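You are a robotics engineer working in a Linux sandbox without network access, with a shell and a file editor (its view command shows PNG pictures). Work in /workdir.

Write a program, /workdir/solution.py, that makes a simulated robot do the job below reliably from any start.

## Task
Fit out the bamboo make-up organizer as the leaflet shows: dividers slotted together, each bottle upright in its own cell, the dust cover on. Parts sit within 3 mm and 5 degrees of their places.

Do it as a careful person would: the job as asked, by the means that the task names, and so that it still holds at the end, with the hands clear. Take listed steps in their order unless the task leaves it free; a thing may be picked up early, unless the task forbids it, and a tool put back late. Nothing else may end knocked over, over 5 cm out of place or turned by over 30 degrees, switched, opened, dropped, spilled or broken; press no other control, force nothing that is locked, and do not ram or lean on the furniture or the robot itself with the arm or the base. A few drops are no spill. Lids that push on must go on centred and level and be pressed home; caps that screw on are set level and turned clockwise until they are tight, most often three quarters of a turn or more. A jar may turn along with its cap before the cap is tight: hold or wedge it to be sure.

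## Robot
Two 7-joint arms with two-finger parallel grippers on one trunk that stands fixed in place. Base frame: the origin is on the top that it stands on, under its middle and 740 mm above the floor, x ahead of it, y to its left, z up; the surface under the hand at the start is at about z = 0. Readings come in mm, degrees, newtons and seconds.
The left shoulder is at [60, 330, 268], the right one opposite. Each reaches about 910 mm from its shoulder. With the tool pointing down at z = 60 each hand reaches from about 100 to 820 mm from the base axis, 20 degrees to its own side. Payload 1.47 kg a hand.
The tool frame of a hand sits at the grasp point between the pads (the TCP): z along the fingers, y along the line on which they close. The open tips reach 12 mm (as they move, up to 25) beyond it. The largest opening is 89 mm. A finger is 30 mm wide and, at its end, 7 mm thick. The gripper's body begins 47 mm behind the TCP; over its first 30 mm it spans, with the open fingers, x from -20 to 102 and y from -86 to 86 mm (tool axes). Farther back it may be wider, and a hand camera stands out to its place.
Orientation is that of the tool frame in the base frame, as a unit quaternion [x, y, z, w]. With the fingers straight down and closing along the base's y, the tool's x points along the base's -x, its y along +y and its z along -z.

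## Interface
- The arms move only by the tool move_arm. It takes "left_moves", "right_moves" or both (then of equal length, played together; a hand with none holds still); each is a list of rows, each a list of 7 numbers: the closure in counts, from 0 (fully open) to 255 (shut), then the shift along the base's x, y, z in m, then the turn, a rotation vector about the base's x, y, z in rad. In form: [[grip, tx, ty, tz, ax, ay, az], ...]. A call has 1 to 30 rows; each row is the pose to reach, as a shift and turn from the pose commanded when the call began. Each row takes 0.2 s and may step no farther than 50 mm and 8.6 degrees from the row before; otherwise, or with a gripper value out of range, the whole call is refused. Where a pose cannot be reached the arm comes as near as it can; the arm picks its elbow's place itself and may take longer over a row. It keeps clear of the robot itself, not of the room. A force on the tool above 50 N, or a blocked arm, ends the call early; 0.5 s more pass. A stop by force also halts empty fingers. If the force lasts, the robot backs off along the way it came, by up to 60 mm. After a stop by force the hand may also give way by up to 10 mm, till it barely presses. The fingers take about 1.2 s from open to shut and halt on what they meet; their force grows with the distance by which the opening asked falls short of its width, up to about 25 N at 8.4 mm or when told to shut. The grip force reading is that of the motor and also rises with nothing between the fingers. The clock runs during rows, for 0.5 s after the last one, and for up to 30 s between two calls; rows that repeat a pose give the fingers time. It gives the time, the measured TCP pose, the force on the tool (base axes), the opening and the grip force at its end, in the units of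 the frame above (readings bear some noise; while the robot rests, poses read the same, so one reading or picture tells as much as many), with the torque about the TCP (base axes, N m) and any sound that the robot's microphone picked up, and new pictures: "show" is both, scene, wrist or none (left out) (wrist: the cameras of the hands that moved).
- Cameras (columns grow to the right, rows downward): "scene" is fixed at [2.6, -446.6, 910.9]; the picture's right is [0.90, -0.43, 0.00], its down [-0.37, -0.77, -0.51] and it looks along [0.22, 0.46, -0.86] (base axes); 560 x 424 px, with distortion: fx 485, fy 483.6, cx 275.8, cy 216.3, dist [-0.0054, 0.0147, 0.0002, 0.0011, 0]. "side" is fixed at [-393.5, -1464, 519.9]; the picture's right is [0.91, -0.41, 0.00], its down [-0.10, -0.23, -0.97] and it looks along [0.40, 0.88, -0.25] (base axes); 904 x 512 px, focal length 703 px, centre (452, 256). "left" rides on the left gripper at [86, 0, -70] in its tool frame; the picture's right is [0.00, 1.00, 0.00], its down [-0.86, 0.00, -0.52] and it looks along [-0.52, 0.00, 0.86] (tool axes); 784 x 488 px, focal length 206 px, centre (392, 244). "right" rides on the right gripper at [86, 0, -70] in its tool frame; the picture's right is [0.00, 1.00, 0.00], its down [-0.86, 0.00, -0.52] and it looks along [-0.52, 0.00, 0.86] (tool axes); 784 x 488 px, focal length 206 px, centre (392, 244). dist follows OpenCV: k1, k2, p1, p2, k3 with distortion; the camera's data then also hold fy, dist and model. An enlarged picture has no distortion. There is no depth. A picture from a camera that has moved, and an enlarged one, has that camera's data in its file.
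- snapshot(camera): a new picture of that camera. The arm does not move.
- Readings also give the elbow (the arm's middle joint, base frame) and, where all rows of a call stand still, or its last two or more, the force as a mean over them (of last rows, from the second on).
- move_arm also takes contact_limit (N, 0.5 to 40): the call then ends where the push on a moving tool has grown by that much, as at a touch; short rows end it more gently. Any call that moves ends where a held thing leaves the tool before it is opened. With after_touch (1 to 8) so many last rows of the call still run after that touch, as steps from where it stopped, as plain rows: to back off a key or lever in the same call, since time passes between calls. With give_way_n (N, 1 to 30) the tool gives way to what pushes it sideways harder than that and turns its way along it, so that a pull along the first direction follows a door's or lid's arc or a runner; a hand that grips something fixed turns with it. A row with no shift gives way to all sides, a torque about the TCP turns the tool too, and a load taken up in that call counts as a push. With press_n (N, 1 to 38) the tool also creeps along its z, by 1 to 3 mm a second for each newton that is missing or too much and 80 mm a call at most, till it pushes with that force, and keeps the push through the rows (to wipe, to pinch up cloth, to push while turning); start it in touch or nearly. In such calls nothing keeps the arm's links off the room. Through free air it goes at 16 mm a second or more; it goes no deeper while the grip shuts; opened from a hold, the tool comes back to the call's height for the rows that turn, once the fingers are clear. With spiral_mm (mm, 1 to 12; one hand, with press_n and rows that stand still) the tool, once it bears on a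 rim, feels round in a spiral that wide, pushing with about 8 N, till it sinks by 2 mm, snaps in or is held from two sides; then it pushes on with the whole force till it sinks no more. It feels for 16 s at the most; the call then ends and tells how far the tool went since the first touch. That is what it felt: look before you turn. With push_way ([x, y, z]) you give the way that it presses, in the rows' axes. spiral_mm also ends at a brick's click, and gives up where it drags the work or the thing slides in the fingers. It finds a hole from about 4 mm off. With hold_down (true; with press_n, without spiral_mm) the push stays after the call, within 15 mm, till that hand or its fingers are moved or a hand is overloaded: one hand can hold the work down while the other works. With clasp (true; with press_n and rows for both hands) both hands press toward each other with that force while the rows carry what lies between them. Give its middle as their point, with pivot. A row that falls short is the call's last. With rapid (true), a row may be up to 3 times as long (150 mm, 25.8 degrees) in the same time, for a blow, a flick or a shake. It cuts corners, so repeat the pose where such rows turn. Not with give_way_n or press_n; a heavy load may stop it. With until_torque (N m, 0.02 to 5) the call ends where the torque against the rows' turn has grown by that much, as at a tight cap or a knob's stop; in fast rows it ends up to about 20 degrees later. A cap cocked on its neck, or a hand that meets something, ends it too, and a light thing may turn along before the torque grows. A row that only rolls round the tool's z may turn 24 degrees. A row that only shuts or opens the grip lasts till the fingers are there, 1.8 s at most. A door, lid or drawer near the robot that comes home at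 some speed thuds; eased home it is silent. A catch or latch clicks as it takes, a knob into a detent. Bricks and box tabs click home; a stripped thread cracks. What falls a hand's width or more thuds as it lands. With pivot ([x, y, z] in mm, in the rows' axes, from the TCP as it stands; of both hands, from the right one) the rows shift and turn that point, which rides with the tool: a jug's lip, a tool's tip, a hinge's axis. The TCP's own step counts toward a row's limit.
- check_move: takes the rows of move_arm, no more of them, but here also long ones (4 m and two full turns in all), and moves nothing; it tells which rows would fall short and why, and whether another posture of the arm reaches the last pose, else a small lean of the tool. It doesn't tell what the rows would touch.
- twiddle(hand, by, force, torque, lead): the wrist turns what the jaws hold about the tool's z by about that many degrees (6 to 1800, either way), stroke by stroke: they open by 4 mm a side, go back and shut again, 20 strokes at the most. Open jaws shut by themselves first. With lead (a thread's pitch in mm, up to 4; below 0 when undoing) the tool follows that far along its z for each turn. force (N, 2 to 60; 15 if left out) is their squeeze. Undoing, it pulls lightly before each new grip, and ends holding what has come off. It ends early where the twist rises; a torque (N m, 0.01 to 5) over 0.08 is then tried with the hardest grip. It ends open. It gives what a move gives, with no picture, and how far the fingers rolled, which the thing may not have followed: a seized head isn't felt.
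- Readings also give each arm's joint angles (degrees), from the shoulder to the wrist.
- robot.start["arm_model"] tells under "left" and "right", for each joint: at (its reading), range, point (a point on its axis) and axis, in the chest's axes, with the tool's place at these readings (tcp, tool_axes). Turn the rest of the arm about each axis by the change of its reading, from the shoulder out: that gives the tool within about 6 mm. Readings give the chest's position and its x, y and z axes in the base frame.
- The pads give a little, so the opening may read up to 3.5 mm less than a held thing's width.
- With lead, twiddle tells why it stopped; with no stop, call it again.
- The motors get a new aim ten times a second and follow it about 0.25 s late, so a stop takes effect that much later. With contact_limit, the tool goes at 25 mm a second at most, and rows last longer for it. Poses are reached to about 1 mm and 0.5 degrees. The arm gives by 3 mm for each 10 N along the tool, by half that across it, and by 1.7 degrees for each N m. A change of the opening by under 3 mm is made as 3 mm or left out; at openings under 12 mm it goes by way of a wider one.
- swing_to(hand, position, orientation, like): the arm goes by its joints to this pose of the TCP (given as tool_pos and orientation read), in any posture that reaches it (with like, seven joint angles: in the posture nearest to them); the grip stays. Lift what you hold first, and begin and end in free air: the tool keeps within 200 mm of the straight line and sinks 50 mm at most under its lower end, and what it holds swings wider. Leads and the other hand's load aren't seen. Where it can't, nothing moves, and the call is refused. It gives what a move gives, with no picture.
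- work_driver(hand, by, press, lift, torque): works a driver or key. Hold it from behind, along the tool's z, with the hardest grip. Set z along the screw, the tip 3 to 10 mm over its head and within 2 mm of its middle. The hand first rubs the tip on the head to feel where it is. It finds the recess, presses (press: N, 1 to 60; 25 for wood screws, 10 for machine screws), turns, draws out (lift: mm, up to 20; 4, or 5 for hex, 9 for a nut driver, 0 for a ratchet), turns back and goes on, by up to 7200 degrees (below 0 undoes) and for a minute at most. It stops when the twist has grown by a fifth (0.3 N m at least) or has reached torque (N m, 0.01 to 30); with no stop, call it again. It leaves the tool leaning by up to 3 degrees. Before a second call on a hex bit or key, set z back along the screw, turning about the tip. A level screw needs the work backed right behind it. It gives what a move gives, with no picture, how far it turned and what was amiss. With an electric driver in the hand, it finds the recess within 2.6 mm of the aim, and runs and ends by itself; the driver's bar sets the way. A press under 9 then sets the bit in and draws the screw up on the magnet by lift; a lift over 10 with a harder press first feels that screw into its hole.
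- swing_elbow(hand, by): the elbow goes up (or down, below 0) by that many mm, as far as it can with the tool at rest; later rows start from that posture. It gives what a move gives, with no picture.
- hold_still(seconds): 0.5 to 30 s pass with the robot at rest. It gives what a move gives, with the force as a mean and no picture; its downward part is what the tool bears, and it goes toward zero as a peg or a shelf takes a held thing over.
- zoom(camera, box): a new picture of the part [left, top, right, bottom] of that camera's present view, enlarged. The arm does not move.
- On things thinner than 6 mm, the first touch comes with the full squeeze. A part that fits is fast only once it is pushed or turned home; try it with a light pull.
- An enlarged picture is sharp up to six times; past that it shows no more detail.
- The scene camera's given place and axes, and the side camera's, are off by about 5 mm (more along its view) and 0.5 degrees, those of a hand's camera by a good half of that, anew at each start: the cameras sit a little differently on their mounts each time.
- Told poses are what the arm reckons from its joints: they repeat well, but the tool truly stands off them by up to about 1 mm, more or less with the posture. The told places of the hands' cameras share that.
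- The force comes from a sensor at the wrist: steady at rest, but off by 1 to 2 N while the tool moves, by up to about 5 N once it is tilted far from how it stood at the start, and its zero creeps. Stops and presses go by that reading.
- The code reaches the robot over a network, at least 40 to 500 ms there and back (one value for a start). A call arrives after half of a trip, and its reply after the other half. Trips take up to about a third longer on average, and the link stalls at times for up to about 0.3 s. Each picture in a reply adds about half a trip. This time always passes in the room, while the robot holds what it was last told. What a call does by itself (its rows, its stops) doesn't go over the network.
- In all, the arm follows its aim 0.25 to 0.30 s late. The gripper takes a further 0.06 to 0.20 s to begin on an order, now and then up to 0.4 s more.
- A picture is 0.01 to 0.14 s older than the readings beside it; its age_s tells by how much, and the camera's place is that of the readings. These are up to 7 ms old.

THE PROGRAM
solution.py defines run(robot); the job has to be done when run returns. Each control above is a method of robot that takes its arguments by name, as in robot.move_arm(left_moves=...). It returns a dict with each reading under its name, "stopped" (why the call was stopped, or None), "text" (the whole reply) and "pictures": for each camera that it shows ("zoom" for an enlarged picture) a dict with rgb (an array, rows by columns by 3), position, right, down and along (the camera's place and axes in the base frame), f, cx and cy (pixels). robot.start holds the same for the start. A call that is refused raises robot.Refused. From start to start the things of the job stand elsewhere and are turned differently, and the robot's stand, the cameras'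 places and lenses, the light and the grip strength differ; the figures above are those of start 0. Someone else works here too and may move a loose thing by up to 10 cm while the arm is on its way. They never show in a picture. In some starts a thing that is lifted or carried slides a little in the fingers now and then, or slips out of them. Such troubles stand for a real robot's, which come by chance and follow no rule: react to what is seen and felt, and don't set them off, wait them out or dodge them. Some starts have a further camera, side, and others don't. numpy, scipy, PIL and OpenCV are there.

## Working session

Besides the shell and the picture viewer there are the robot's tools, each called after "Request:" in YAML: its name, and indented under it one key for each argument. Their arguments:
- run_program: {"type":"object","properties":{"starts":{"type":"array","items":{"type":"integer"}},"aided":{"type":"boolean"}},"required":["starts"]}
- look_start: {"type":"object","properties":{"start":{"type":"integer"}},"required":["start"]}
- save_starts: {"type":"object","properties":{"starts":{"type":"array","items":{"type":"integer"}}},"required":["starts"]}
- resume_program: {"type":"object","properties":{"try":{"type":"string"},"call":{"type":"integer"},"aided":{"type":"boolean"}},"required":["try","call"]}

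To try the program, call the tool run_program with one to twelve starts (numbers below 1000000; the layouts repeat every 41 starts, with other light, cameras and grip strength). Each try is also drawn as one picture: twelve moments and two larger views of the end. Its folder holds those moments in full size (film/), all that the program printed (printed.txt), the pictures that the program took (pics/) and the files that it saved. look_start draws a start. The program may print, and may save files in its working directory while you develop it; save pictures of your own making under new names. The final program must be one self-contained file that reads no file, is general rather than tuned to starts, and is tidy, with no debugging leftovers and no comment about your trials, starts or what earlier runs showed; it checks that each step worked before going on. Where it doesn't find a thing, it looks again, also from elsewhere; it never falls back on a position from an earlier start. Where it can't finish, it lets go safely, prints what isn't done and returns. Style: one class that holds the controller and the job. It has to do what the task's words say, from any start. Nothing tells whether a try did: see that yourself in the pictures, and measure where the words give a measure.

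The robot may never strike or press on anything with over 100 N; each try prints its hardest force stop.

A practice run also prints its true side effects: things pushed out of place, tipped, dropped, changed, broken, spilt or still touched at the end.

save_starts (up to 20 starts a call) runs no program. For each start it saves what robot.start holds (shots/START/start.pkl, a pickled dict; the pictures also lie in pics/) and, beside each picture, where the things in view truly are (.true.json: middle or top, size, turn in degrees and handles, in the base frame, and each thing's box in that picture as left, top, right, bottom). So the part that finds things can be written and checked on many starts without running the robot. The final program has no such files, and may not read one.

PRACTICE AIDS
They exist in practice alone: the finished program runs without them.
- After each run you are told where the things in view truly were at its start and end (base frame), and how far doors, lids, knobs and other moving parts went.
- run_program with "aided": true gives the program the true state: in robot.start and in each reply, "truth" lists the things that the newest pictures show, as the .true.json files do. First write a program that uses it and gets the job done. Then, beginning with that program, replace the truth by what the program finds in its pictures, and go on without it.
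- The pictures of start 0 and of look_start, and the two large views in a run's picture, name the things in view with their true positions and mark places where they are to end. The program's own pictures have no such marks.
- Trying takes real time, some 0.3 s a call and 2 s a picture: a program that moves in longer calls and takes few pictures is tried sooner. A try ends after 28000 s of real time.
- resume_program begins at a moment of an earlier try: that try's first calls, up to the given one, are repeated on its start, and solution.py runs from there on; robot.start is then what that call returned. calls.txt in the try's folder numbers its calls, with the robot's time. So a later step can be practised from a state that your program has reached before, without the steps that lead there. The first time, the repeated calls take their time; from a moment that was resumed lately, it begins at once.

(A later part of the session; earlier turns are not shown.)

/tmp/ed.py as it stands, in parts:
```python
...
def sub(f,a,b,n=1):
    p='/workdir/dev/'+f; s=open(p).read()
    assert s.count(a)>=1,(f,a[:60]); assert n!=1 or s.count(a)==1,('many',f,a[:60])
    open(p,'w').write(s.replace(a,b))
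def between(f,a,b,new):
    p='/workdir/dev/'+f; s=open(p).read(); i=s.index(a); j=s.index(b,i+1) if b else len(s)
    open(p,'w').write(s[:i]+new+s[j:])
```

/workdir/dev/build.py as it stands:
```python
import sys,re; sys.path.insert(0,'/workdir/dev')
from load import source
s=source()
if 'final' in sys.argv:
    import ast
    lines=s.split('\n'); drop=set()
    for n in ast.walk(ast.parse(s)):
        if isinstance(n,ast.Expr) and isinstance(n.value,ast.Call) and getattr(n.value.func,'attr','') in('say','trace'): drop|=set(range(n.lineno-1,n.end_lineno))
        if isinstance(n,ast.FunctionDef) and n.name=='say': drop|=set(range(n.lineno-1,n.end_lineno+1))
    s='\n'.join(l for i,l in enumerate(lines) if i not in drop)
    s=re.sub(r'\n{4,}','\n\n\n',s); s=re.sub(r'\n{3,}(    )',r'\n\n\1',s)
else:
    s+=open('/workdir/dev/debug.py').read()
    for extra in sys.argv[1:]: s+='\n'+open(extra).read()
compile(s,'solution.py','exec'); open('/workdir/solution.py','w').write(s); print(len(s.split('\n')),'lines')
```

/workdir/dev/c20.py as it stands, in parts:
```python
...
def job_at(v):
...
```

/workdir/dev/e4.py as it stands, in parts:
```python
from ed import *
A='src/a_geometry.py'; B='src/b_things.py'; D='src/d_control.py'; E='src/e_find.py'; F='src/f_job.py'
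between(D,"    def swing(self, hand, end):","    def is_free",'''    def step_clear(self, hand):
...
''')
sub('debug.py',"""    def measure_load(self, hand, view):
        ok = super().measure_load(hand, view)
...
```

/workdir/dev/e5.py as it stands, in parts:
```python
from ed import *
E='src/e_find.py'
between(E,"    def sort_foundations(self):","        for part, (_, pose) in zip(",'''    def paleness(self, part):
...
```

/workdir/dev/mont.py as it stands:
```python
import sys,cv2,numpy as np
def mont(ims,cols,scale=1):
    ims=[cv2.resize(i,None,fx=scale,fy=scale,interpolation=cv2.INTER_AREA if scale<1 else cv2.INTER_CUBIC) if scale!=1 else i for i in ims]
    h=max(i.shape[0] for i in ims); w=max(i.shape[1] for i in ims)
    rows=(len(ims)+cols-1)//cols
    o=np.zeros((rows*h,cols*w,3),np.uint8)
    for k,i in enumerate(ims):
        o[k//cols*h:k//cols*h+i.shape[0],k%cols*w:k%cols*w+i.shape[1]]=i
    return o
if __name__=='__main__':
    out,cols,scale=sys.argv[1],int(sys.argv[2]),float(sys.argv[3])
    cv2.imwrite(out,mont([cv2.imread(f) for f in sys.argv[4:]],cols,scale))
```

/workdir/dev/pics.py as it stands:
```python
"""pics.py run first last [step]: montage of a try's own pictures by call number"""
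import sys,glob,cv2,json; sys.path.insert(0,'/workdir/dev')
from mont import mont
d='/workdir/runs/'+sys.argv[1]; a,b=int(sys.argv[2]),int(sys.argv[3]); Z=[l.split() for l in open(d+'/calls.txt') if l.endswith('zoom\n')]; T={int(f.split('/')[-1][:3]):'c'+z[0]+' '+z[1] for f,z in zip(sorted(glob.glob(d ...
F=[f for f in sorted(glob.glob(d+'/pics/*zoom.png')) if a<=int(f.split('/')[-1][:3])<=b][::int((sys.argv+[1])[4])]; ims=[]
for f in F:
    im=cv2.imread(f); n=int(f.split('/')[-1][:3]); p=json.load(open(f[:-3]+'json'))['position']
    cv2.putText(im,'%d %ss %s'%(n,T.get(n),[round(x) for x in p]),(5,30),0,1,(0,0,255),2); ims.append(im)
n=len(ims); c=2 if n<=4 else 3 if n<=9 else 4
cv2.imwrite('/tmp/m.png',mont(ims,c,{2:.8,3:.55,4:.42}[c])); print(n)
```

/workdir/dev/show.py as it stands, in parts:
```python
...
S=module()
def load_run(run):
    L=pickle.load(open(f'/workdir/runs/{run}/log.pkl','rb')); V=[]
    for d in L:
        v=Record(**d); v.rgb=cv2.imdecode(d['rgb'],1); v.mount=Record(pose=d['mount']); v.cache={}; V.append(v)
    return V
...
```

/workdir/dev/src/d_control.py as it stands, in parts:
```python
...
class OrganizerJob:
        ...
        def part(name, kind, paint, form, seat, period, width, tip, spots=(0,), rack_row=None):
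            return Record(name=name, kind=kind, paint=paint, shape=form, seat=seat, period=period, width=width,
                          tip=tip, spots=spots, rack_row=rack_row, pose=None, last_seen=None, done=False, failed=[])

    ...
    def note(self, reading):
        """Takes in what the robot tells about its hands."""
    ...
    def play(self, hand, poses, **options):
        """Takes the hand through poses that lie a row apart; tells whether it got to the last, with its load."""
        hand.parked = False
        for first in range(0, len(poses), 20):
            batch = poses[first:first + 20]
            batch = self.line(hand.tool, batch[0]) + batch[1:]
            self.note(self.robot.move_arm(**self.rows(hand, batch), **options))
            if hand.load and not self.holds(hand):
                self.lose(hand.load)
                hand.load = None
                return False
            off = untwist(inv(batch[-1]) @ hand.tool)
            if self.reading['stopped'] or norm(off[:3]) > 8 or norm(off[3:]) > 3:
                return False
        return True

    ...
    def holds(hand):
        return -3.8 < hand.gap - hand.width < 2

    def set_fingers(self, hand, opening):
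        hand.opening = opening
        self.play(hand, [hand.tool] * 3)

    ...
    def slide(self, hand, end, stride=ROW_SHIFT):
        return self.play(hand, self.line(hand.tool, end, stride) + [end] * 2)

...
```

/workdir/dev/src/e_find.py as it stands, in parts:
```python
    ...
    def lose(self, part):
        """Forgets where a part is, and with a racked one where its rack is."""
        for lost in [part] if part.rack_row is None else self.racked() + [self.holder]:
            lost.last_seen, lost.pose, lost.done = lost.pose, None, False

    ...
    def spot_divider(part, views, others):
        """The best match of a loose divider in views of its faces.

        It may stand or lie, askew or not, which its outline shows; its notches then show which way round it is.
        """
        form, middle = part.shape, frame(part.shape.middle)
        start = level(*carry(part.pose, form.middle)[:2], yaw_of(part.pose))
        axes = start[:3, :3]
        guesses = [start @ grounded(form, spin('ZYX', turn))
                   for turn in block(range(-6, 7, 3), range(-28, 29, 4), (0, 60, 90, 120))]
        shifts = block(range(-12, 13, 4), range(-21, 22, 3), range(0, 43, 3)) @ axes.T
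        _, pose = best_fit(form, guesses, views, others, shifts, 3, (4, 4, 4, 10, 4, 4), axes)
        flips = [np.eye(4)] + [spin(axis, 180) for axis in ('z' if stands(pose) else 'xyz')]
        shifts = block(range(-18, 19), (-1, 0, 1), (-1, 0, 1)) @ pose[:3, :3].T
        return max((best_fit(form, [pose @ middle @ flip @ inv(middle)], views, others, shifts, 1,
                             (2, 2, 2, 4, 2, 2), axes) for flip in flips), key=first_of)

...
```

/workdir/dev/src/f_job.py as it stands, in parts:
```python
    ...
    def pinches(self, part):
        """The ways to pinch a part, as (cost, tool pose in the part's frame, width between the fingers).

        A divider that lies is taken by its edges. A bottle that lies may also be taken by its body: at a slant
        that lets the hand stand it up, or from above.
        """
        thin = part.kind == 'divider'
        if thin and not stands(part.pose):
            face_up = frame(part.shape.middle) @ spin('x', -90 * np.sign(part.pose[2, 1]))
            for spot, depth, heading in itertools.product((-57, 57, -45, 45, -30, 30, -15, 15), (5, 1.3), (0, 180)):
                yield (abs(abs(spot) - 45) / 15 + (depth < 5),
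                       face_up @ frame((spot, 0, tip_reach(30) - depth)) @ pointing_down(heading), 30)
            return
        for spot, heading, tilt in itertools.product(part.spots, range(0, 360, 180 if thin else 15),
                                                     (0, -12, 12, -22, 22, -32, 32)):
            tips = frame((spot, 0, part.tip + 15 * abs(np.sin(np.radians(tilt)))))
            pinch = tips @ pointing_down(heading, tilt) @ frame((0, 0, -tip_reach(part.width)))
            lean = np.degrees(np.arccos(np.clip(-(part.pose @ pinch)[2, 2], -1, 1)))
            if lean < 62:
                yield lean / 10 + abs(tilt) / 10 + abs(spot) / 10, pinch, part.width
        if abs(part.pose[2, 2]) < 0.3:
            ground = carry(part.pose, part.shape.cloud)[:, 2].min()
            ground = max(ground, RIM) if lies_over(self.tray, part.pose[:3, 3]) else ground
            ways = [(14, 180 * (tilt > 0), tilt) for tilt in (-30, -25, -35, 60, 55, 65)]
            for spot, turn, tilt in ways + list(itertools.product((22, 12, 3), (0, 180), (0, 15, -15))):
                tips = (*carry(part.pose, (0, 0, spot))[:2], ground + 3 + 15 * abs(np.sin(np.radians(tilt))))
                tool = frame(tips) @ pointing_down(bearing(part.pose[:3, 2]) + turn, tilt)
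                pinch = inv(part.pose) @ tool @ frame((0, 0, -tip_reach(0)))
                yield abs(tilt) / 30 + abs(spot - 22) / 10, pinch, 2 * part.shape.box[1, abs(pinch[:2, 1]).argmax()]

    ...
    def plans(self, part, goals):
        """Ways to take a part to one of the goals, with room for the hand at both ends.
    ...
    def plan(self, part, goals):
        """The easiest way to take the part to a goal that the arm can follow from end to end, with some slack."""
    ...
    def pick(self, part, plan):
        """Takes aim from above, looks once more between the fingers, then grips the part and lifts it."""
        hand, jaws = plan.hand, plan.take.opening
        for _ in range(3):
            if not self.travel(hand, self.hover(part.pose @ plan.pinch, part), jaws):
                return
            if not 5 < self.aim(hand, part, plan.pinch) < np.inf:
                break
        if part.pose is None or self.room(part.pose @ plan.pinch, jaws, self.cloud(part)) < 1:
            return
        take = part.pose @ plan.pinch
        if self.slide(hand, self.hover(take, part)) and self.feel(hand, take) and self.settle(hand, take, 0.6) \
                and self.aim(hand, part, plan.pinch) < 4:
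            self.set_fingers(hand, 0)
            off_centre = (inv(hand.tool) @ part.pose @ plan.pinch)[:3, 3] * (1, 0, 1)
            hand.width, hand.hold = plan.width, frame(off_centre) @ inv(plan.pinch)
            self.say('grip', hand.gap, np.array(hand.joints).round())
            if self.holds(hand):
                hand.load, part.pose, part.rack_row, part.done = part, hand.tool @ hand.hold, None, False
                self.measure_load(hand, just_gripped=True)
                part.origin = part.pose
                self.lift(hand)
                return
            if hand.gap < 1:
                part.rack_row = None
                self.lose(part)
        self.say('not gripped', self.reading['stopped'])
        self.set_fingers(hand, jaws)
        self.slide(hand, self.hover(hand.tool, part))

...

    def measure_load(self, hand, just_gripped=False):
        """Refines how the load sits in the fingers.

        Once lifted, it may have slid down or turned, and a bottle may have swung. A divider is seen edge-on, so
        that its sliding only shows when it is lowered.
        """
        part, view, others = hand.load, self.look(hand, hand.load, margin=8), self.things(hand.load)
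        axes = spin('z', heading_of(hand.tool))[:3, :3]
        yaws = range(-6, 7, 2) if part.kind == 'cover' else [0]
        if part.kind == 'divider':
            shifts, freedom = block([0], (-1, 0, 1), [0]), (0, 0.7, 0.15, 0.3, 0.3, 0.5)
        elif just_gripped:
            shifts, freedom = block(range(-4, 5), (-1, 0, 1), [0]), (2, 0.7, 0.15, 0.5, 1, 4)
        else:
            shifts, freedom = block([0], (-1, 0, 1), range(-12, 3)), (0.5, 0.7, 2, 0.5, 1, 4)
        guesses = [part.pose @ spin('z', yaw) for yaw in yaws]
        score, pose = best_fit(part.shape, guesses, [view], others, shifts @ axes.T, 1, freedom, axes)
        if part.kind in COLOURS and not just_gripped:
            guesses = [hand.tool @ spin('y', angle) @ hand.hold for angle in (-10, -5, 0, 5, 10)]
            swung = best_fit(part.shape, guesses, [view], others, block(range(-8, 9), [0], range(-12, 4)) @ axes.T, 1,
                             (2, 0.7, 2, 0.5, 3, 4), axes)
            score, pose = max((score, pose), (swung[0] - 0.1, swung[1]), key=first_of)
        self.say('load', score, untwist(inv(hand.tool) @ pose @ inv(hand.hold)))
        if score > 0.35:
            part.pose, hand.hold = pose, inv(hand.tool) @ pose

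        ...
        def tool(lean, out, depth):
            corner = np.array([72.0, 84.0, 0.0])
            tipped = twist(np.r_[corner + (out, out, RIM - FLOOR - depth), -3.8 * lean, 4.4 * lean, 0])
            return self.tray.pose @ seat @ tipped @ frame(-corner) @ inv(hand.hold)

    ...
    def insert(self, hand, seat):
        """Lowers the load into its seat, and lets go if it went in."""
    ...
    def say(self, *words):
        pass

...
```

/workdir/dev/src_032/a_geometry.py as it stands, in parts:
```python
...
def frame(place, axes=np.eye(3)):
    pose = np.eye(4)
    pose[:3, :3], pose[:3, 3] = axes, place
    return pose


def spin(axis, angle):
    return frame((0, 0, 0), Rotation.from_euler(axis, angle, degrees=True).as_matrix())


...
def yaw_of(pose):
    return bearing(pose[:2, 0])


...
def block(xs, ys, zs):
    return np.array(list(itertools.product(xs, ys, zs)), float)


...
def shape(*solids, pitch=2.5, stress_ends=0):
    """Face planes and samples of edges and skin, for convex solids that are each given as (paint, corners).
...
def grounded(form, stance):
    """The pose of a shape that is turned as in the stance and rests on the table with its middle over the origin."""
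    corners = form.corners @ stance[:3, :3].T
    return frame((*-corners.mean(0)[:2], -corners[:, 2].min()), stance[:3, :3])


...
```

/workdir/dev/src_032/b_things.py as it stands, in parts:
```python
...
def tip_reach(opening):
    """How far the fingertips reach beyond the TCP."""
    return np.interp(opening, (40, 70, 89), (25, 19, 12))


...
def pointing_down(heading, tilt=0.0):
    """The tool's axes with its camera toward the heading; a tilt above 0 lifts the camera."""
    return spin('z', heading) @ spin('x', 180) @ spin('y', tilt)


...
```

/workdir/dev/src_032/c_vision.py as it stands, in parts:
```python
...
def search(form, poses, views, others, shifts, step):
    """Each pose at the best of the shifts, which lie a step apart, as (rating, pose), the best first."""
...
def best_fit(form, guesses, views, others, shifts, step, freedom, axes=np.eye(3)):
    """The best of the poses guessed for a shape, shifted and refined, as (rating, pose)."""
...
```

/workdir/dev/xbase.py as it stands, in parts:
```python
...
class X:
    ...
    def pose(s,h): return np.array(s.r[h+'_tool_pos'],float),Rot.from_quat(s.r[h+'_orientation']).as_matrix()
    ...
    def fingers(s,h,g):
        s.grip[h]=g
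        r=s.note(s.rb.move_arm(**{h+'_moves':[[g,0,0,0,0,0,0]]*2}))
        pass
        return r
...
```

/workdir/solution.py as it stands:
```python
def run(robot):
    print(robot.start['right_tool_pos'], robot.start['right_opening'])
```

View /tmp/m.png

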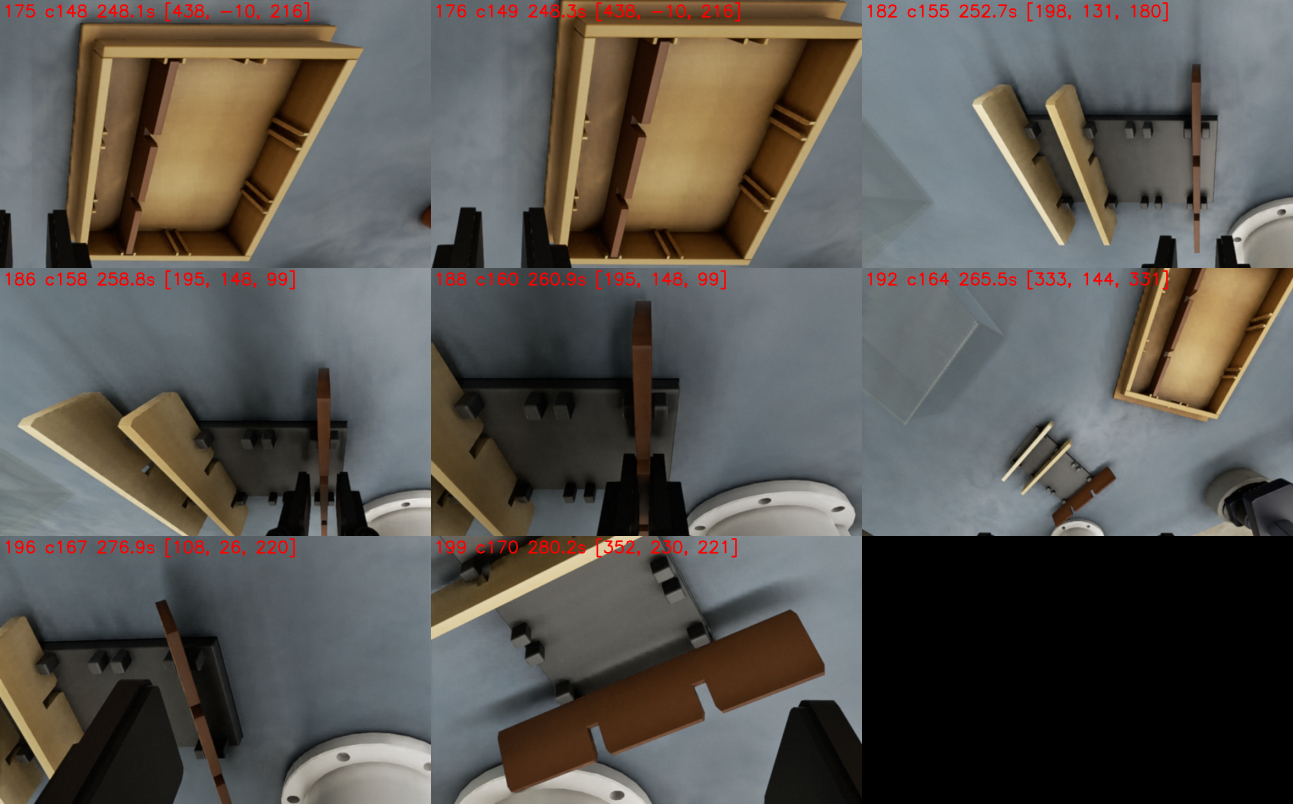

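```bash
cd /workdir
ls runs/033_start303/pics | grep zoom.png | cut -c1-3 | tail -34 | tr '\n' ' '; python3 dev/pics.py 033_start303 280 345
```

```text
243 249 253 256 260 261 264 265 303 304 307 308 315 322 324 328 332 335 347 350 363 366 378 381 393 396 408 411 423 426 438 441 453 456 10
```

View /tmp/m.png

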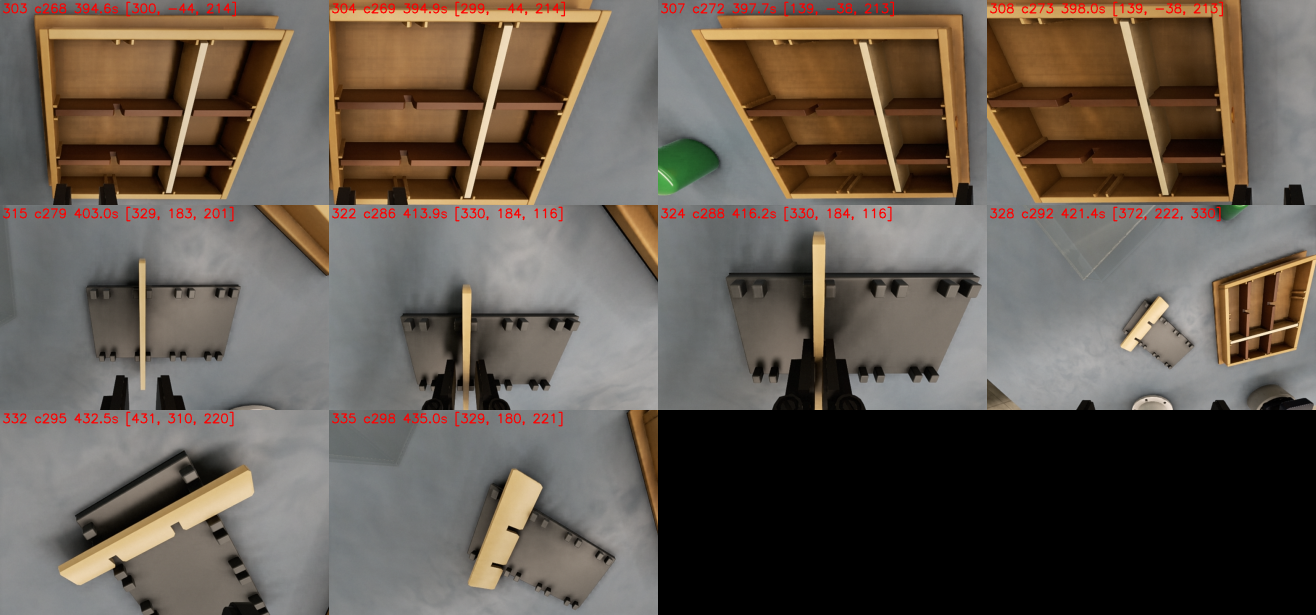

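```bash
cd /workdir/dev
python3 - <<'E'
from ed import *
sub('src/d_control.py','''            if hand.load and not self.holds(hand):
                self.lose(hand.load)
                hand.load = None
                return False
''','''            if hand.load and not self.holds(hand):
                self.catch_up_with_load(hand)
                return False
''')
sub('src/d_control.py','''    def set_fingers(self, hand, opening):''','''    def catch_up_with_load(self, hand):
        """The fingers have closed further: the load has dropped, or has slid till they hold a thinner part of it."""
        self.note(self.robot.hold_still(seconds=0.5))
        if hand.gap < 2:
            self.lose(hand.load)
            hand.load = None
        else:
            self.say('NARROWED', hand.gap)
            hand.width = hand.gap
            self.measure_load(hand, slid=26)

    def set_fingers(self, hand, opening):''')
sub('src/f_job.py','def measure_load(self, hand, just_gripped=False):','def measure_load(self, hand, slid=12):')
sub('src/f_job.py','self.measure_load(hand, just_gripped=True)','self.measure_load(hand, slid=0)')
sub('src/f_job.py','''        """Refines how the load sits in the fingers.

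        Once lifted, it may have slid down or turned, and a bottle may have swung. A divider is seen edge-on, so
        that its sliding only shows when it is lowered.''','''        """Refines how the load sits in the fingers, where it may have slid down by up to so much.

        It may then also have turned, and a bottle may have swung. A divider is seen edge-on, so that its sliding
        only shows when it is lowered.''')
sub('src/f_job.py','        elif just_gripped:','        elif not slid:')
sub('src/f_job.py','block([0], (-1, 0, 1), range(-12, 3))','block([0], (-1, 0, 1), range(-slid, 3))')
sub('src/f_job.py','if part.kind in COLOURS and not just_gripped:','if part.kind in COLOURS and slid:')
sub('src/f_job.py','''            swung = best_fit(part.shape, guesses, [view], others, block(range(-8, 9), [0], range(-12, 4)) @ axes.T, 1,
                             (2, 0.7, 2, 0.5, 3, 4), axes)''','''            shifts = block(range(-8, 9), [0], range(-slid, 4))
            swung = best_fit(part.shape, guesses, [view], others, shifts @ axes.T, 1, (2, 0.7, 2, 0.5, 3, 4), axes)''')
sub('debug.py','''    def measure_load(self, hand, just_gripped=False):
        ok = super().measure_load(hand, just_gripped)''','''    def measure_load(self, hand, slid=12):
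        ok, just_gripped = super().measure_load(hand, slid), not slid''')
sub('src/e_find.py','range(-28, 29, 4), (0, 60, 90, 120))]','range(-28, 29, 4), range(0, 180, 30))]')
between('src/f_job.py',"            face_up = frame(part.shape.middle)","        for spot, heading, tilt in itertools.product(part.spots",'''            face_up = frame(part.shape.middle) @ spin('x', -90 * np.sign(part.pose[2, 1]))
            slope, end = np.degrees(np.arcsin((part.pose @ face_up)[2, 1])), part.shape.box[1, 0] - 3
            for spot, side, skew, depth, heading in itertools.product(
                    (end, 57, 45, 30, 15), (-1, 1), {0, slope.clip(-14, 14) * (abs(slope) > 10)}, (5, 1.3), (0, 180)):
                tips = frame((side * spot, 0, 0)) @ spin('x', -skew) @ frame((0, 0, -depth - abs(skew) / 4))
                yield (abs(spot - 45) / 15 + (depth < 5) + abs(skew) / 10,
                       face_up @ tips @ pointing_down(heading) @ frame((0, 0, -tip_reach(30))), 30)
            return
''')
sub('src/f_job.py','''A divider that lies is taken by its edges. A bottle that lies may also be taken by its body: at a slant
        that lets the hand stand it up, or from above.''','''A divider that lies is taken by its edges; if it slopes, the hand may slope a little less. A bottle that
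        lies may also be taken by its body: at a slant that lets the hand stand it up, or from above.''')
E
grep -n "just_gripped" src/*.py inj*.py; cat inj.py; cat > /tmp/t.py <<'E'
import sys,collections; sys.path.insert(0,'/workdir/dev')
from c20 import *
V=load_run('030_start96'); J=job_at(V[31])
for h in J.hands: h.parked=False; h.tool=None
J.parts[1].pose=J.parts[2].pose=None
p=J.parts[3]; H=J.holder.pose
goals=[S.frame(S.MEETING_PLACE)@S.spin('x',l)@S.spin('z',y) for l in(45,-45) for y in(0,180)]
for roll in(38,45,52,60,75,90,120,135):
  out=[]
  for dx in (0,5):
    p.pose=H@S.frame((dx,8,8))@S.grounded(p.shape,S.spin('x',roll)); J.parts[0].pose=None
    P=list(J.plans(p,goals)); out.append((len(P),max([round(q.take.room,1) for q in P],default=0),collections.Counter(int(q.pinch[0,3]) for q in P).most_common(3)))
  print(roll,out)
E
python3 /tmp/t.py
```

```text
class Inj(Dev):
    dropped = set()

    def lift(self, hand):
        ok, part = super().lift(hand), hand.load
        if ok and part.name not in self.dropped and WANT(part):
            self.dropped.add(part.name)
            hand.opening = hand.width + 8
            self.play(hand, [hand.tool] * 3)
            self.play(hand, [hand.tool] * 5)
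            self.fresh = part
        return ok

    def find(self, part, views):
        if getattr(self, 'fresh', None) is part:
            self.fresh = None
            word = part.name.split()[0] if part.kind != 'cover' else 'cover'
            ts = [t for t in self.truth if word in t['name'] and part.kind in t['name']]
            self.say('landed', part.name, 'from', part.origin[:2, 3].round(), round(yaw_of(part.origin)), [(t['centre'], t['yaw'], t['tilt'], t['foot_top_z']) for t in ts])
        return super().find(part, views)

    def install(self, part):
        try:
            super().install(part)
        except RuntimeError as e:
            self.say('FAILED', e)
            if part.pose is None:
                part.pose = level(2000, 2000)
            for hand in self.hands:
                if hand.load:
                    self.withdraw(hand)

    def review(self, parts):
        pass

    def watch(self, truth):
        self.truth = truth

    def say(self, *words):
        super().say(*words)
        self.events = [e for e in self.events if 'FAILED' in e or 'SHORT' in e]

Dev = Inj
WANT = lambda part: True
38 [(0, 0, []), (0, 0, [])]
45 [(10, np.float64(4.4), [(61, 4), (-61, 4), (57, 2)]), (8, np.float64(4.4), [(57, 4), (61, 4)])]
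52 [(28, np.float64(6.4), [(61, 12), (-61, 12), (57, 4)]), (24, np.float64(6.4), [(57, 12), (61, 12)])]
60 [(50, np.float64(6.5), [(61, 20), (-61, 16), (57, 14)]), (48, np.float64(8.5), [(57, 24), (61, 24)])]
75 [(64, np.float64(6.7), [(61, 32), (-61, 16), (57, 12)]), (68, np.float64(11.6), [(57, 32), (61, 32), (-61, 4)])]
90 [(44, np.float64(6.7), [(61, 16), (57, 16), (-61, 8)]), (36, np.float64(11.6), [(61, 16), (57, 16), (-61, 4)])]
120 [(36, np.float64(6.5), [(61, 22), (57, 14)]), (44, np.float64(8.5), [(57, 22), (61, 22)])]
135 [(8, np.float64(4.4), [(61, 4), (57, 4)]), (8, np.float64(4.4), [(57, 4), (61, 4)])]
```

```bash
cd /workdir; cat > dev/inj5.py <<'E'
# each wanted part is let go once, at a random height of the lift
class Inj5(Dev):
    dropped = set()

    def lift(self, hand):
        part = hand.load
        if part.name in self.dropped or not WANT(part):
            return super().lift(hand)
        self.dropped.add(part.name)
        rng = np.random.default_rng(int(abs(hand.tool[0, 3]) * 1000))
        self.slide(hand, frame((*rng.normal(0, 2.5, 2), rng.uniform(45, 92))) @ hand.tool, 20)
        if hand.load:
            hand.load, hand.opening = None, hand.width + 12
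            self.play(hand, [hand.tool] * 4)
            self.set_fingers(hand, 0)
            self.lose(part)
            self.fresh = part
        return False

    def find(self, part, views):
        if getattr(self, 'fresh', None) is part:
            self.fresh = None
            ts = [t for t in self.truth if part.name.split()[0] in t['name'] and part.kind in t['name']]
            self.say('landed', part.name, 'from', part.origin[:2, 3].round(), round(yaw_of(part.origin)), [(t['centre'], t['yaw'], t['tilt'], t['foot_top_z']) for t in ts])
        return super().find(part, views)

    def install(self, part):
        if WANT(part) or part.kind == 'divider':
            try:
                super().install(part)
            except RuntimeError as e:
                self.say('FAILED', e)
                raise

    def sort_foundations(self):
        pass

    def watch(self, truth):
        self.truth = truth

    def say(self, *words):
        super().say(*words)
        self.events = [e for e in self.events if re.search('FAILED|SHORT|NO PLAN', e)]
Dev = Inj5
WANT = lambda part: part.kind == 'divider'
E
awk 'length>120' dev/src/*.py; python3 dev/build.py dev/inj5.py
```

```text
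1958 lines
```

Request:
run_program:
  starts: [107,108,109,110,111,112]
  aided: true

```text
start 107: the program ran to its end; ended at 1364 s after 530 calls; force stops 0; side effects: none; picture: runs/037_start107/film.png
truly, at the start (base frame, mm): bamboo organizer middle [280.0, 20.0, 19.0], turned -89.0 degrees; long brown divider middle [29.0, 149.0, 23.0], turned -92.0 degrees; short cream divider middle [109.0, 146.0, 23.0], turned -92.0 degrees; long brown divider middle [69.0, 148.0, 23.0], turned -92.0 degrees; short cream divider middle [149.0, 145.0, 23.0], turned -92.0 degrees; brown foundation bottle middle [28.0, -147.0, 37.0], turned 4.0 degrees; beige foundation bottle middle [245.0, -410.0, 37.0], turned 137.0 degrees; cream foundation bottle middle [251.0, -167.0, 37.0], turned -14.0 degrees; purple nail lacquer bottle middle [132.0, -194.0, 35.0], turned 90.0 degrees; red nail lacquer bottle middle [433.0, -148.0, 35.0], turned -121.0 degrees; pink nail lacquer bottle middle [256.0, -234.0, 35.0], turned 34.0 degrees; green serum bottle middle [93.0, -97.0, 39.0], turned 154.0 degrees; orange serum bottle middle [218.0, -302.0, 39.0], turned 80.0 degrees; blue serum bottle middle [411.0, -221.0, 39.0], turned -108.0 degrees; clear dust cover middle [403.0, 377.0, 55.0], turned 101.0 degrees; organizer leaflet middle [589.0, -129.0, 133.0], turned -91.0 degrees
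truly, at the end (base frame, mm): bamboo organizer middle [281.0, 20.0, 19.0], turned -89.0 degrees; long brown divider middle [281.0, 6.0, 23.0], turned 1.0 degrees; short cream divider middle [92.0, 146.0, 21.0], turned -93.0 degrees; long brown divider middle [280.0, 51.0, 23.0], turned 1.0 degrees; short cream divider middle [135.0, 147.0, 18.0], turned -92.0 degrees; brown foundation bottle middle [28.0, -147.0, 37.0], turned 4.0 degrees; beige foundation bottle middle [245.0, -410.0, 37.0], turned 137.0 degrees; cream foundation bottle middle [251.0, -167.0, 37.0], turned -14.0 degrees; purple nail lacquer bottle middle [132.0, -194.0, 35.0], turned 90.0 degrees; red nail lacquer bottle middle [433.0, -148.0, 35.0], turned -121.0 degrees; pink nail lacquer bottle middle [256.0, -234.0, 35.0], turned 34.0 degrees; green serum bottle middle [93.0, -97.0, 39.0], turned 154.0 degrees; orange serum bottle middle [218.0, -302.0, 39.0], turned 80.0 degrees; blue serum bottle middle [411.0, -221.0, 39.0], turned -108.0 degrees; clear dust cover middle [403.0, 377.0, 55.0], turned 101.0 degrees
Stopped: the short divider 1 would not go into its place. Not done: short divider 1, short divider 2, cream foundation, beige foundation, brown foundation, pink lacquer, red lacquer, purple lacquer, blue serum, orange serum, green serum, dust cover
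[ 637|c279|v58] NO PLAN short divider 1
[ 729|c304|v64] NO PLAN short divider 1
[ 800|c321|v68] NO PLAN short divider 1
[ 869|c338|v72] NO PLAN short divider 1
[ 940|c355|v76] NO PLAN short divider 1
[ 965|c363|v77] SHORT left stopped in row 18 (left hand): the force on the tool changed by
END done 2 events 14 worst 480.3 mm 123 deg; bad: 12 cpu 759 MB 425

start 108: the program ran to its end; ended at 1146 s after 386 calls; force stops 0; side effects: none; picture: runs/037_start108/film.png
truly, at the start (base frame, mm): bamboo organizer middle [177.0, -11.0, 19.0], turned -13.0 degrees; long brown divider middle [152.0, 206.0, 23.0], turned -81.0 degrees; short cream divider middle [231.0, 218.0, 23.0], turned -81.0 degrees; long brown divider middle [191.0, 212.0, 23.0], turned -81.0 degrees; short cream divider middle [270.0, 225.0, 23.0], turned -81.0 degrees; brown foundation bottle middle [63.0, -238.0, 37.0], turned -170.0 degrees; beige foundation bottle middle [186.0, -198.0, 37.0], turned 48.0 degrees; cream foundation bottle middle [153.0, -286.0, 37.0], turned 25.0 degrees; purple nail lacquer bottle middle [220.0, -344.0, 35.0], turned 15.0 degrees; red nail lacquer bottle middle [254.0, -189.0, 35.0], turned -87.0 degrees; pink nail lacquer bottle middle [369.0, 27.0, 35.0], turned 162.0 degrees; green serum bottle middle [-34.0, -119.0, 39.0], turned 45.0 degrees; orange serum bottle middle [94.0, -172.0, 39.0], turned 68.0 degrees; blue serum bottle middle [366.0, -113.0, 39.0], turned 56.0 degrees; clear dust cover middle [446.0, 289.0, 55.0], turned 54.0 degrees; organizer leaflet middle [537.0, -60.0, 133.0], turned -89.0 degrees
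truly, at the end (base frame, mm): bamboo organizer middle [176.0, -11.0, 19.0], turned -13.0 degrees; long brown divider middle [125.0, 203.0, 11.0], turned -90.0 degrees; short cream divider middle [231.0, 218.0, 23.0], turned -81.0 degrees; long brown divider middle [147.0, -4.0, 23.0], turned 77.0 degrees; short cream divider middle [270.0, 225.0, 23.0], turned -81.0 degrees; brown foundation bottle middle [63.0, -238.0, 37.0], turned -170.0 degrees; beige foundation bottle middle [186.0, -198.0, 37.0], turned 48.0 degrees; cream foundation bottle middle [153.0, -286.0, 37.0], turned 25.0 degrees; purple nail lacquer bottle middle [220.0, -344.0, 35.0], turned 15.0 degrees; red nail lacquer bottle middle [254.0, -189.0, 35.0], turned -87.0 degrees; pink nail lacquer bottle middle [369.0, 27.0, 35.0], turned 162.0 degrees; green serum bottle middle [-34.0, -119.0, 39.0], turned 45.0 degrees; orange serum bottle middle [94.0, -172.0, 39.0], turned 68.0 degrees; blue serum bottle middle [366.0, -113.0, 39.0], turned 56.0 degrees; clear dust cover middle [446.0, 289.0, 55.0], turned 54.0 degrees
Stopped: the long divider 2 would not go into its place. Not done: long divider 2, short divider 1, short divider 2, cream foundation, beige foundation, brown foundation, pink lacquer, red lacquer, purple lacquer, blue serum, orange serum, green serum, dust cover
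[ 301|c122|v27] NO PLAN long divider 1
[ 628|c287|v52] NO PLAN long divider 2
[ 691|c300|v54] NO PLAN long divider 2
[ 748|c308|v56] NO PLAN long divider 2
[ 799|c316|v58] NO PLAN long divider 2
[ 850|c324|v60] NO PLAN long divider 2
END done 1 events 11 worst 403.7 mm 74 deg; bad: 13 cpu 794 MB 439

start 109: the program ran to its end; ended at 919 s after 469 calls; force stops 0; side effects: none; picture: runs/037_start109/film.png
truly, at the start (base frame, mm): bamboo organizer middle [373.0, 161.0, 19.0], turned -146.0 degrees; long brown divider middle [229.0, 461.0, 23.0], turned -114.0 degrees; short cream divider middle [302.0, 429.0, 23.0], turned -114.0 degrees; long brown divider middle [266.0, 445.0, 23.0], turned -114.0 degrees; short cream divider middle [339.0, 412.0, 23.0], turned -114.0 degrees; brown foundation bottle middle [532.0, -159.0, 37.0], turned -102.0 degrees; beige foundation bottle middle [351.0, -165.0, 37.0], turned 60.0 degrees; cream foundation bottle middle [104.0, 47.0, 37.0], turned -139.0 degrees; purple nail lacquer bottle middle [214.0, 43.0, 35.0], turned 160.0 degrees; red nail lacquer bottle middle [496.0, 4.0, 35.0], turned -173.0 degrees; pink nail lacquer bottle middle [212.0, -69.0, 35.0], turned -152.0 degrees; green serum bottle middle [544.0, 202.0, 39.0], turned 105.0 degrees; orange serum bottle middle [200.0, 249.0, 39.0], turned -4.0 degrees; blue serum bottle middle [429.0, -92.0, 39.0], turned 84.0 degrees; clear dust cover middle [511.0, 478.0, 55.0], turned -105.0 degrees; divider holder middle [284.0, 437.0, 9.0], turned -114.0 degrees
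truly, at the end (base frame, mm): bamboo organizer middle [373.0, 160.0, 19.0], turned -146.0 degrees; long brown divider middle [361.0, 152.0, 23.0], turned 124.0 degrees; short cream divider middle [388.0, 138.0, 23.0], turned -146.0 degrees; long brown divider middle [398.0, 177.0, 23.0], turned 124.0 degrees; short cream divider middle [358.0, 182.0, 23.0], turned -146.0 degrees; brown foundation bottle middle [532.0, -159.0, 37.0], turned -102.0 degrees; beige foundation bottle middle [351.0, -165.0, 37.0], turned 60.0 degrees; cream foundation bottle middle [104.0, 47.0, 37.0], turned -139.0 degrees; purple nail lacquer bottle middle [214.0, 43.0, 35.0], turned 160.0 degrees; red nail lacquer bottle middle [496.0, 4.0, 35.0], turned -173.0 degrees; pink nail lacquer bottle middle [212.0, -69.0, 35.0], turned -152.0 degrees; green serum bottle middle [544.0, 202.0, 39.0], turned 105.0 degrees; orange serum bottle middle [200.0, 249.0, 39.0], turned -4.0 degrees; blue serum bottle middle [429.0, -92.0, 39.0], turned 84.0 degrees; clear dust cover middle [511.0, 478.0, 55.0], turned -105.0 degrees; divider holder middle [283.0, 437.0, 9.0], turned -114.0 degrees

END done 4 events 0 worst 358.0 mm 54 deg; bad: 10 cpu 294 MB 434

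start 110: the program ran to its end; ended at 1011 s after 489 calls; force stops 0; side effects: none; picture: runs/037_start110/film.png
truly, at the start (base frame, mm): bamboo organizer middle [359.0, 15.0, 19.0], turned 151.0 degrees; long brown divider middle [243.0, 304.0, 23.0], turned -126.0 degrees; short cream divider middle [308.0, 257.0, 23.0], turned -126.0 degrees; long brown divider middle [276.0, 281.0, 23.0], turned -126.0 degrees; short cream divider middle [340.0, 234.0, 23.0], turned -126.0 degrees; brown foundation bottle middle [160.0, 71.0, 37.0], turned -146.0 degrees; beige foundation bottle middle [214.0, -335.0, 37.0], turned 61.0 degrees; cream foundation bottle middle [202.0, -123.0, 37.0], turned -14.0 degrees; purple nail lacquer bottle middle [479.0, -150.0, 35.0], turned -145.0 degrees; red nail lacquer bottle middle [317.0, -141.0, 35.0], turned -85.0 degrees; pink nail lacquer bottle middle [67.0, -183.0, 35.0], turned 60.0 degrees; green serum bottle middle [392.0, -222.0, 39.0], turned -180.0 degrees; orange serum bottle middle [308.0, -201.0, 39.0], turned -33.0 degrees; blue serum bottle middle [88.0, -84.0, 39.0], turned 150.0 degrees; clear dust cover middle [544.0, 323.0, 55.0], turned -122.0 degrees; organizer leaflet middle [679.0, -113.0, 133.0], turned -88.0 degrees
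truly, at the end (base frame, mm): bamboo organizer middle [359.0, 15.0, 19.0], turned 151.0 degrees; long brown divider middle [346.0, 22.0, 23.0], turned 61.0 degrees; short cream divider middle [346.0, -7.0, 23.0], turned 151.0 degrees; long brown divider middle [385.0, 0.0, 23.0], turned 61.0 degrees; short cream divider middle [371.0, 39.0, 23.0], turned 151.0 degrees; brown foundation bottle middle [160.0, 71.0, 37.0], turned -146.0 degrees; beige foundation bottle middle [214.0, -335.0, 37.0], turned 61.0 degrees; cream foundation bottle middle [202.0, -123.0, 37.0], turned -14.0 degrees; purple nail lacquer bottle middle [479.0, -150.0, 35.0], turned -145.0 degrees; red nail lacquer bottle middle [317.0, -141.0, 35.0], turned -85.0 degrees; pink nail lacquer bottle middle [67.0, -183.0, 35.0], turned 60.0 degrees; green serum bottle middle [392.0, -222.0, 39.0], turned -180.0 degrees; orange serum bottle middle [308.0, -201.0, 39.0], turned -33.0 degrees; blue serum bottle middle [88.0, -84.0, 39.0], turned 150.0 degrees; clear dust cover middle [544.0, 323.0, 55.0], turned -122.0 degrees

END done 4 events 0 worst 404.1 mm 90 deg; bad: 10 cpu 295 MB 449

start 111: the program ran to its end; ended at 1032 s after 376 calls; force stops 0; side effects: none; picture: runs/037_start111/film.png
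truly, at the start (base frame, mm): bamboo organizer middle [210.0, 14.0, 19.0], turned 133.0 degrees; long brown divider middle [222.0, 321.0, 23.0], turned -86.0 degrees; short cream divider middle [302.0, 327.0, 23.0], turned -86.0 degrees; long brown divider middle [262.0, 324.0, 23.0], turned -86.0 degrees; short cream divider middle [342.0, 330.0, 23.0], turned -86.0 degrees; brown foundation bottle middle [370.0, -105.0, 37.0], turned -83.0 degrees; beige foundation bottle middle [355.0, -286.0, 37.0], turned -9.0 degrees; cream foundation bottle middle [301.0, 201.0, 37.0], turned 74.0 degrees; purple nail lacquer bottle middle [414.0, -16.0, 35.0], turned 134.0 degrees; red nail lacquer bottle middle [482.0, 164.0, 35.0], turned 82.0 degrees; pink nail lacquer bottle middle [431.0, -141.0, 35.0], turned -170.0 degrees; green serum bottle middle [393.0, 159.0, 39.0], turned -138.0 degrees; orange serum bottle middle [242.0, -201.0, 39.0], turned 49.0 degrees; blue serum bottle middle [138.0, -218.0, 39.0], turned 154.0 degrees; clear dust cover middle [500.0, 362.0, 55.0], turned -32.0 degrees; divider holder middle [282.0, 326.0, 9.0], turned -86.0 degrees
truly, at the end (base frame, mm): bamboo organizer middle [210.0, 14.0, 19.0], turned 133.0 degrees; long brown divider middle [192.0, 309.0, 7.0], turned -79.0 degrees; short cream divider middle [286.0, 330.0, 18.0], turned -86.0 degrees; long brown divider middle [246.0, 324.0, 17.0], turned -85.0 degrees; short cream divider middle [342.0, 330.0, 23.0], turned -86.0 degrees; brown foundation bottle middle [370.0, -105.0, 37.0], turned -83.0 degrees; beige foundation bottle middle [355.0, -286.0, 37.0], turned -9.0 degrees; cream foundation bottle middle [301.0, 201.0, 37.0], turned 74.0 degrees; purple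 nail lacquer bottle middle [414.0, -16.0, 35.0], turned 134.0 degrees; red nail lacquer bottle middle [482.0, 164.0, 35.0], turned 82.0 degrees; pink nail lacquer bottle middle [431.0, -141.0, 35.0], turned -170.0 degrees; green serum bottle middle [393.0, 159.0, 39.0], turned -138.0 degrees; orange serum bottle middle [242.0, -201.0, 39.0], turned 49.0 degrees; blue serum bottle middle [138.0, -218.0, 39.0], turned 154.0 degrees; clear dust cover middle [500.0, 362.0, 55.0], turned -32.0 degrees
Stopped: the long divider 1 would not go into its place. Not done: long divider 1, long divider 2, short divider 1, short divider 2, cream foundation, beige foundation, brown foundation, pink lacquer, red lacquer, purple lacquer, blue serum, orange serum, green serum, dust cover
[ 228|c100|v25] NO PLAN long divider 1
[ 282|c120|v27] NO PLAN long divider 1
[ 394|c161|v33] NO PLAN long divider 1
[ 510|c203|v39] NO PLAN long divider 1
[ 602|c233|v43] NO PLAN long divider 1
[ 696|c263|v47] NO PLAN long divider 1
END done 0 events 10 worst 453.1 mm 141 deg; bad: 14 cpu 572 MB 453

start 112: the program ran to its end; ended at 1528 s after 417 calls; force stops 0; side effects: none; picture: runs/037_start112/film.png
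truly, at the start (base frame, mm): bamboo organizer middle [304.0, -132.0, 19.0], turned -90.0 degrees; long brown divider middle [129.0, 164.0, 23.0], turned -125.0 degrees; short cream divider middle [194.0, 118.0, 23.0], turned -125.0 degrees; long brown divider middle [162.0, 141.0, 23.0], turned -125.0 degrees; short cream divider middle [227.0, 95.0, 23.0], turned -125.0 degrees; brown foundation bottle middle [448.0, -187.0, 37.0], turned -18.0 degrees; beige foundation bottle middle [306.0, -358.0, 37.0], turned 137.0 degrees; cream foundation bottle middle [545.0, -206.0, 37.0], turned 6.0 degrees; purple nail lacquer bottle middle [183.0, -293.0, 35.0], turned 19.0 degrees; red nail lacquer bottle middle [216.0, -2.0, 35.0], turned 65.0 degrees; pink nail lacquer bottle middle [527.0, -128.0, 35.0], turned -59.0 degrees; green serum bottle middle [510.0, -40.0, 39.0], turned 123.0 degrees; orange serum bottle middle [97.0, -177.0, 39.0], turned 140.0 degrees; blue serum bottle middle [354.0, -274.0, 39.0], turned -160.0 degrees; clear dust cover middle [534.0, 187.0, 55.0], turned 85.0 degrees; organizer leaflet middle [695.0, -165.0, 133.0], turned -90.0 degrees
truly, at the end (base frame, mm): bamboo organizer middle [304.0, -132.0, 19.0], turned -90.0 degrees; long brown divider middle [129.0, 164.0, 23.0], turned -125.0 degrees; short cream divider middle [194.0, 118.0, 23.0], turned -125.0 degrees; long brown divider middle [171.0, 132.0, 18.0], turned -125.0 degrees; short cream divider middle [227.0, 95.0, 23.0], turned -125.0 degrees; brown foundation bottle middle [448.0, -187.0, 37.0], turned -18.0 degrees; beige foundation bottle middle [306.0, -358.0, 37.0], turned 137.0 degrees; cream foundation bottle middle [545.0, -206.0, 37.0], turned 6.0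 degrees; purple nail lacquer bottle middle [183.0, -293.0, 35.0], turned 19.0 degrees; red nail lacquer bottle middle [216.0, -2.0, 35.0], turned 65.0 degrees; pink nail lacquer bottle middle [527.0, -128.0, 35.0], turned -59.0 degrees; green serum bottle middle [510.0, -40.0, 39.0], turned 123.0 degrees; orange serum bottle middle [97.0, -177.0, 39.0], turned 140.0 degrees; blue serum bottle middle [354.0, -274.0, 39.0], turned -160.0 degrees; clear dust cover middle [534.0, 187.0, 55.0], turned 85.0 degrees
Stopped: the long divider 1 could not be seen closely. Not done: long divider 1, long divider 2, short divider 1, short divider 2, cream foundation, beige foundation, brown foundation, pink lacquer, red lacquer, purple lacquer, blue serum, orange serum, green serum, dust cover
[1489|c413|v81] FAILED the long divider 1 could not be seen closely
END done 0 events 1 worst 393.4 mm 124 deg; bad: 14 cpu 846 MB 433
```

```bash
cd /workdir
for s in 107 108 111; do echo == $s; awk '/NO PLAN/{n++} n<2' runs/037_start$s/log.txt | tail -14 | grep -v "recheck\|] tray\|load\|] ease" | cut -c1-150; done; echo == 112; grep "landed\|find long\|study" runs/037_start112/log.txt | head -9 | cut -c1-170
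```

```text
== 107
[ 602|c277|v58]   true study [-0.32 -0.33 -0.72] yaw 0.12 tilt 123 122.27
[ 637|c279|v58] NO PLAN short divider 1
[ 652|c282|v58] plan short divider 2 left spot -8.00 tilt 0.00 rolls -17.33 -25.66 room 4.13 16.00
[ 652|c282|v58] CLEAR short divider 2
[ 667|c289|v60] grip 4.80 [118. -79. -74. 180. -75.  79.  26.]
[ 674|c293|v61] LOSE short divider 2 [110.15 145.61  86.92] {'name': 'short cream divider', 'centre': [92.0, 146.0, 21.0], 'size': [129.0, 5.0, 30.0],
[ 677|c296|v62] landed short divider 2 from [108. 146.] -92 [([92.0, 146.0, 21.0], -93.0, 90, [18.0, 23.0]), ([135.0, 147.0, 18.0], -92.0, 123, [8.0, 
[ 677|c296|v62] find short divider 2 0.56 [102.09 139.81   8.    -0.    -0.   -94.46]
[ 694|c302|v64] study 0.87 2
[ 694|c302|v64]   true study [ 0.14 -0.02 -0.7 ] yaw 0.27 tilt 123 122.16
== 108
[ 575|c239|v45] grip 4.80 [-14. -12.  23. 167.  10.  24.  -1.]
[ 624|c285|v52] seated 0.44 [ 1.05 -0.32  1.72  0.71 -0.36 -0.25]
== 111
[ 179|c89|v22] LOSE long divider 1 [262.95 324.05  58.79] {'name': 'long brown divider', 'centre': [246.0, 324.0, 17.0], 'size': [153.0, 5.0, 30.0], '
[ 183|c92|v23] landed long divider 1 from [262. 324.] -86 [([222.0, 321.0, 23.0], -86.0, 0, [8.0, 38.0]), ([246.0, 324.0, 17.0], -85.0, 118, [8.0, 27.
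[ 183|c92|v23] find long divider 1 0.59 [259.66 325.07  25.17  93.68 -86.43 -49.9 ]
[ 195|c98|v25] study 0.62 2
[ 195|c98|v25]   true study [-0.06 -0.66 -0.98] yaw 0.42 tilt 118 117.75
[ 228|c100|v25] NO PLAN long divider 1
[ 241|c107|v25] plan long divider 2 right spot 9.37 tilt 22.00 rolls 21.60 28.63 room 3.72 16.00
[ 241|c107|v25] CLEAR long divider 2
[ 241|c108|v25]   check: right (row 28: the arm would meet the other arm; short by 36.0 mm and 5.0 degrees; another posture of the
[ 241|c109|v25]   check: right (row 27: the arm would meet the other arm; short by 40.0 mm and 6.0 degrees; another posture of the
[ 241|c110|v25]   check: right (row 26: the arm would meet the other arm; short by 4.0 mm and 1.0 degrees; another posture of the 
[ 243|c112|v25] NOT PICKED long divider 2
[ 249|c118|v27] study 0.62 2
[ 249|c118|v27]   true study [-0.13 -0.76 -0.97] yaw 0.65 tilt 118 117.63
== 112
[ 130|c73|v19] find long divider 1 0.58 [ 177.72  130.93   -0.      0.     -0.   -125.23]
[ 193|c95|v23] landed long divider 1 from [163. 140.] -126 [([129.0, 164.0, 23.0], -125.0, 0, [8.0, 38.0]), ([171.0, 132.0, 18.0], -125.0, 124, [8.0, 29.0])]
[ 193|c95|v23] find long divider 1 0.11 [213.43 173.11   2.5   83.94 -38.39 -38.39]
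[ 208|c98|v24] find long divider 1 0.14 [215.97 171.25  17.17 109.91 -54.83 -31.66]
[ 256|c108|v25] find long divider 1 0.16 [188.07 141.72   2.17  21.25  75.72 131.16]
[ 308|c141|v26] find long divider 1 0.23 [ 160.78  139.61    8.     -0.     -0.   -126.27]
[ 337|c145|v27] find long divider 1 0.22 [ 162.32  144.06    8.      0.     -0.   -124.54]
[ 356|c149|v28] find long divider 1 0.17 [158.27 107.23   2.17  59.42 -10.01 -17.33]
[ 371|c152|v29] find long divider 1 0.24 [204.11 165.46   2.17  58.12 -18.   -31.18]
```

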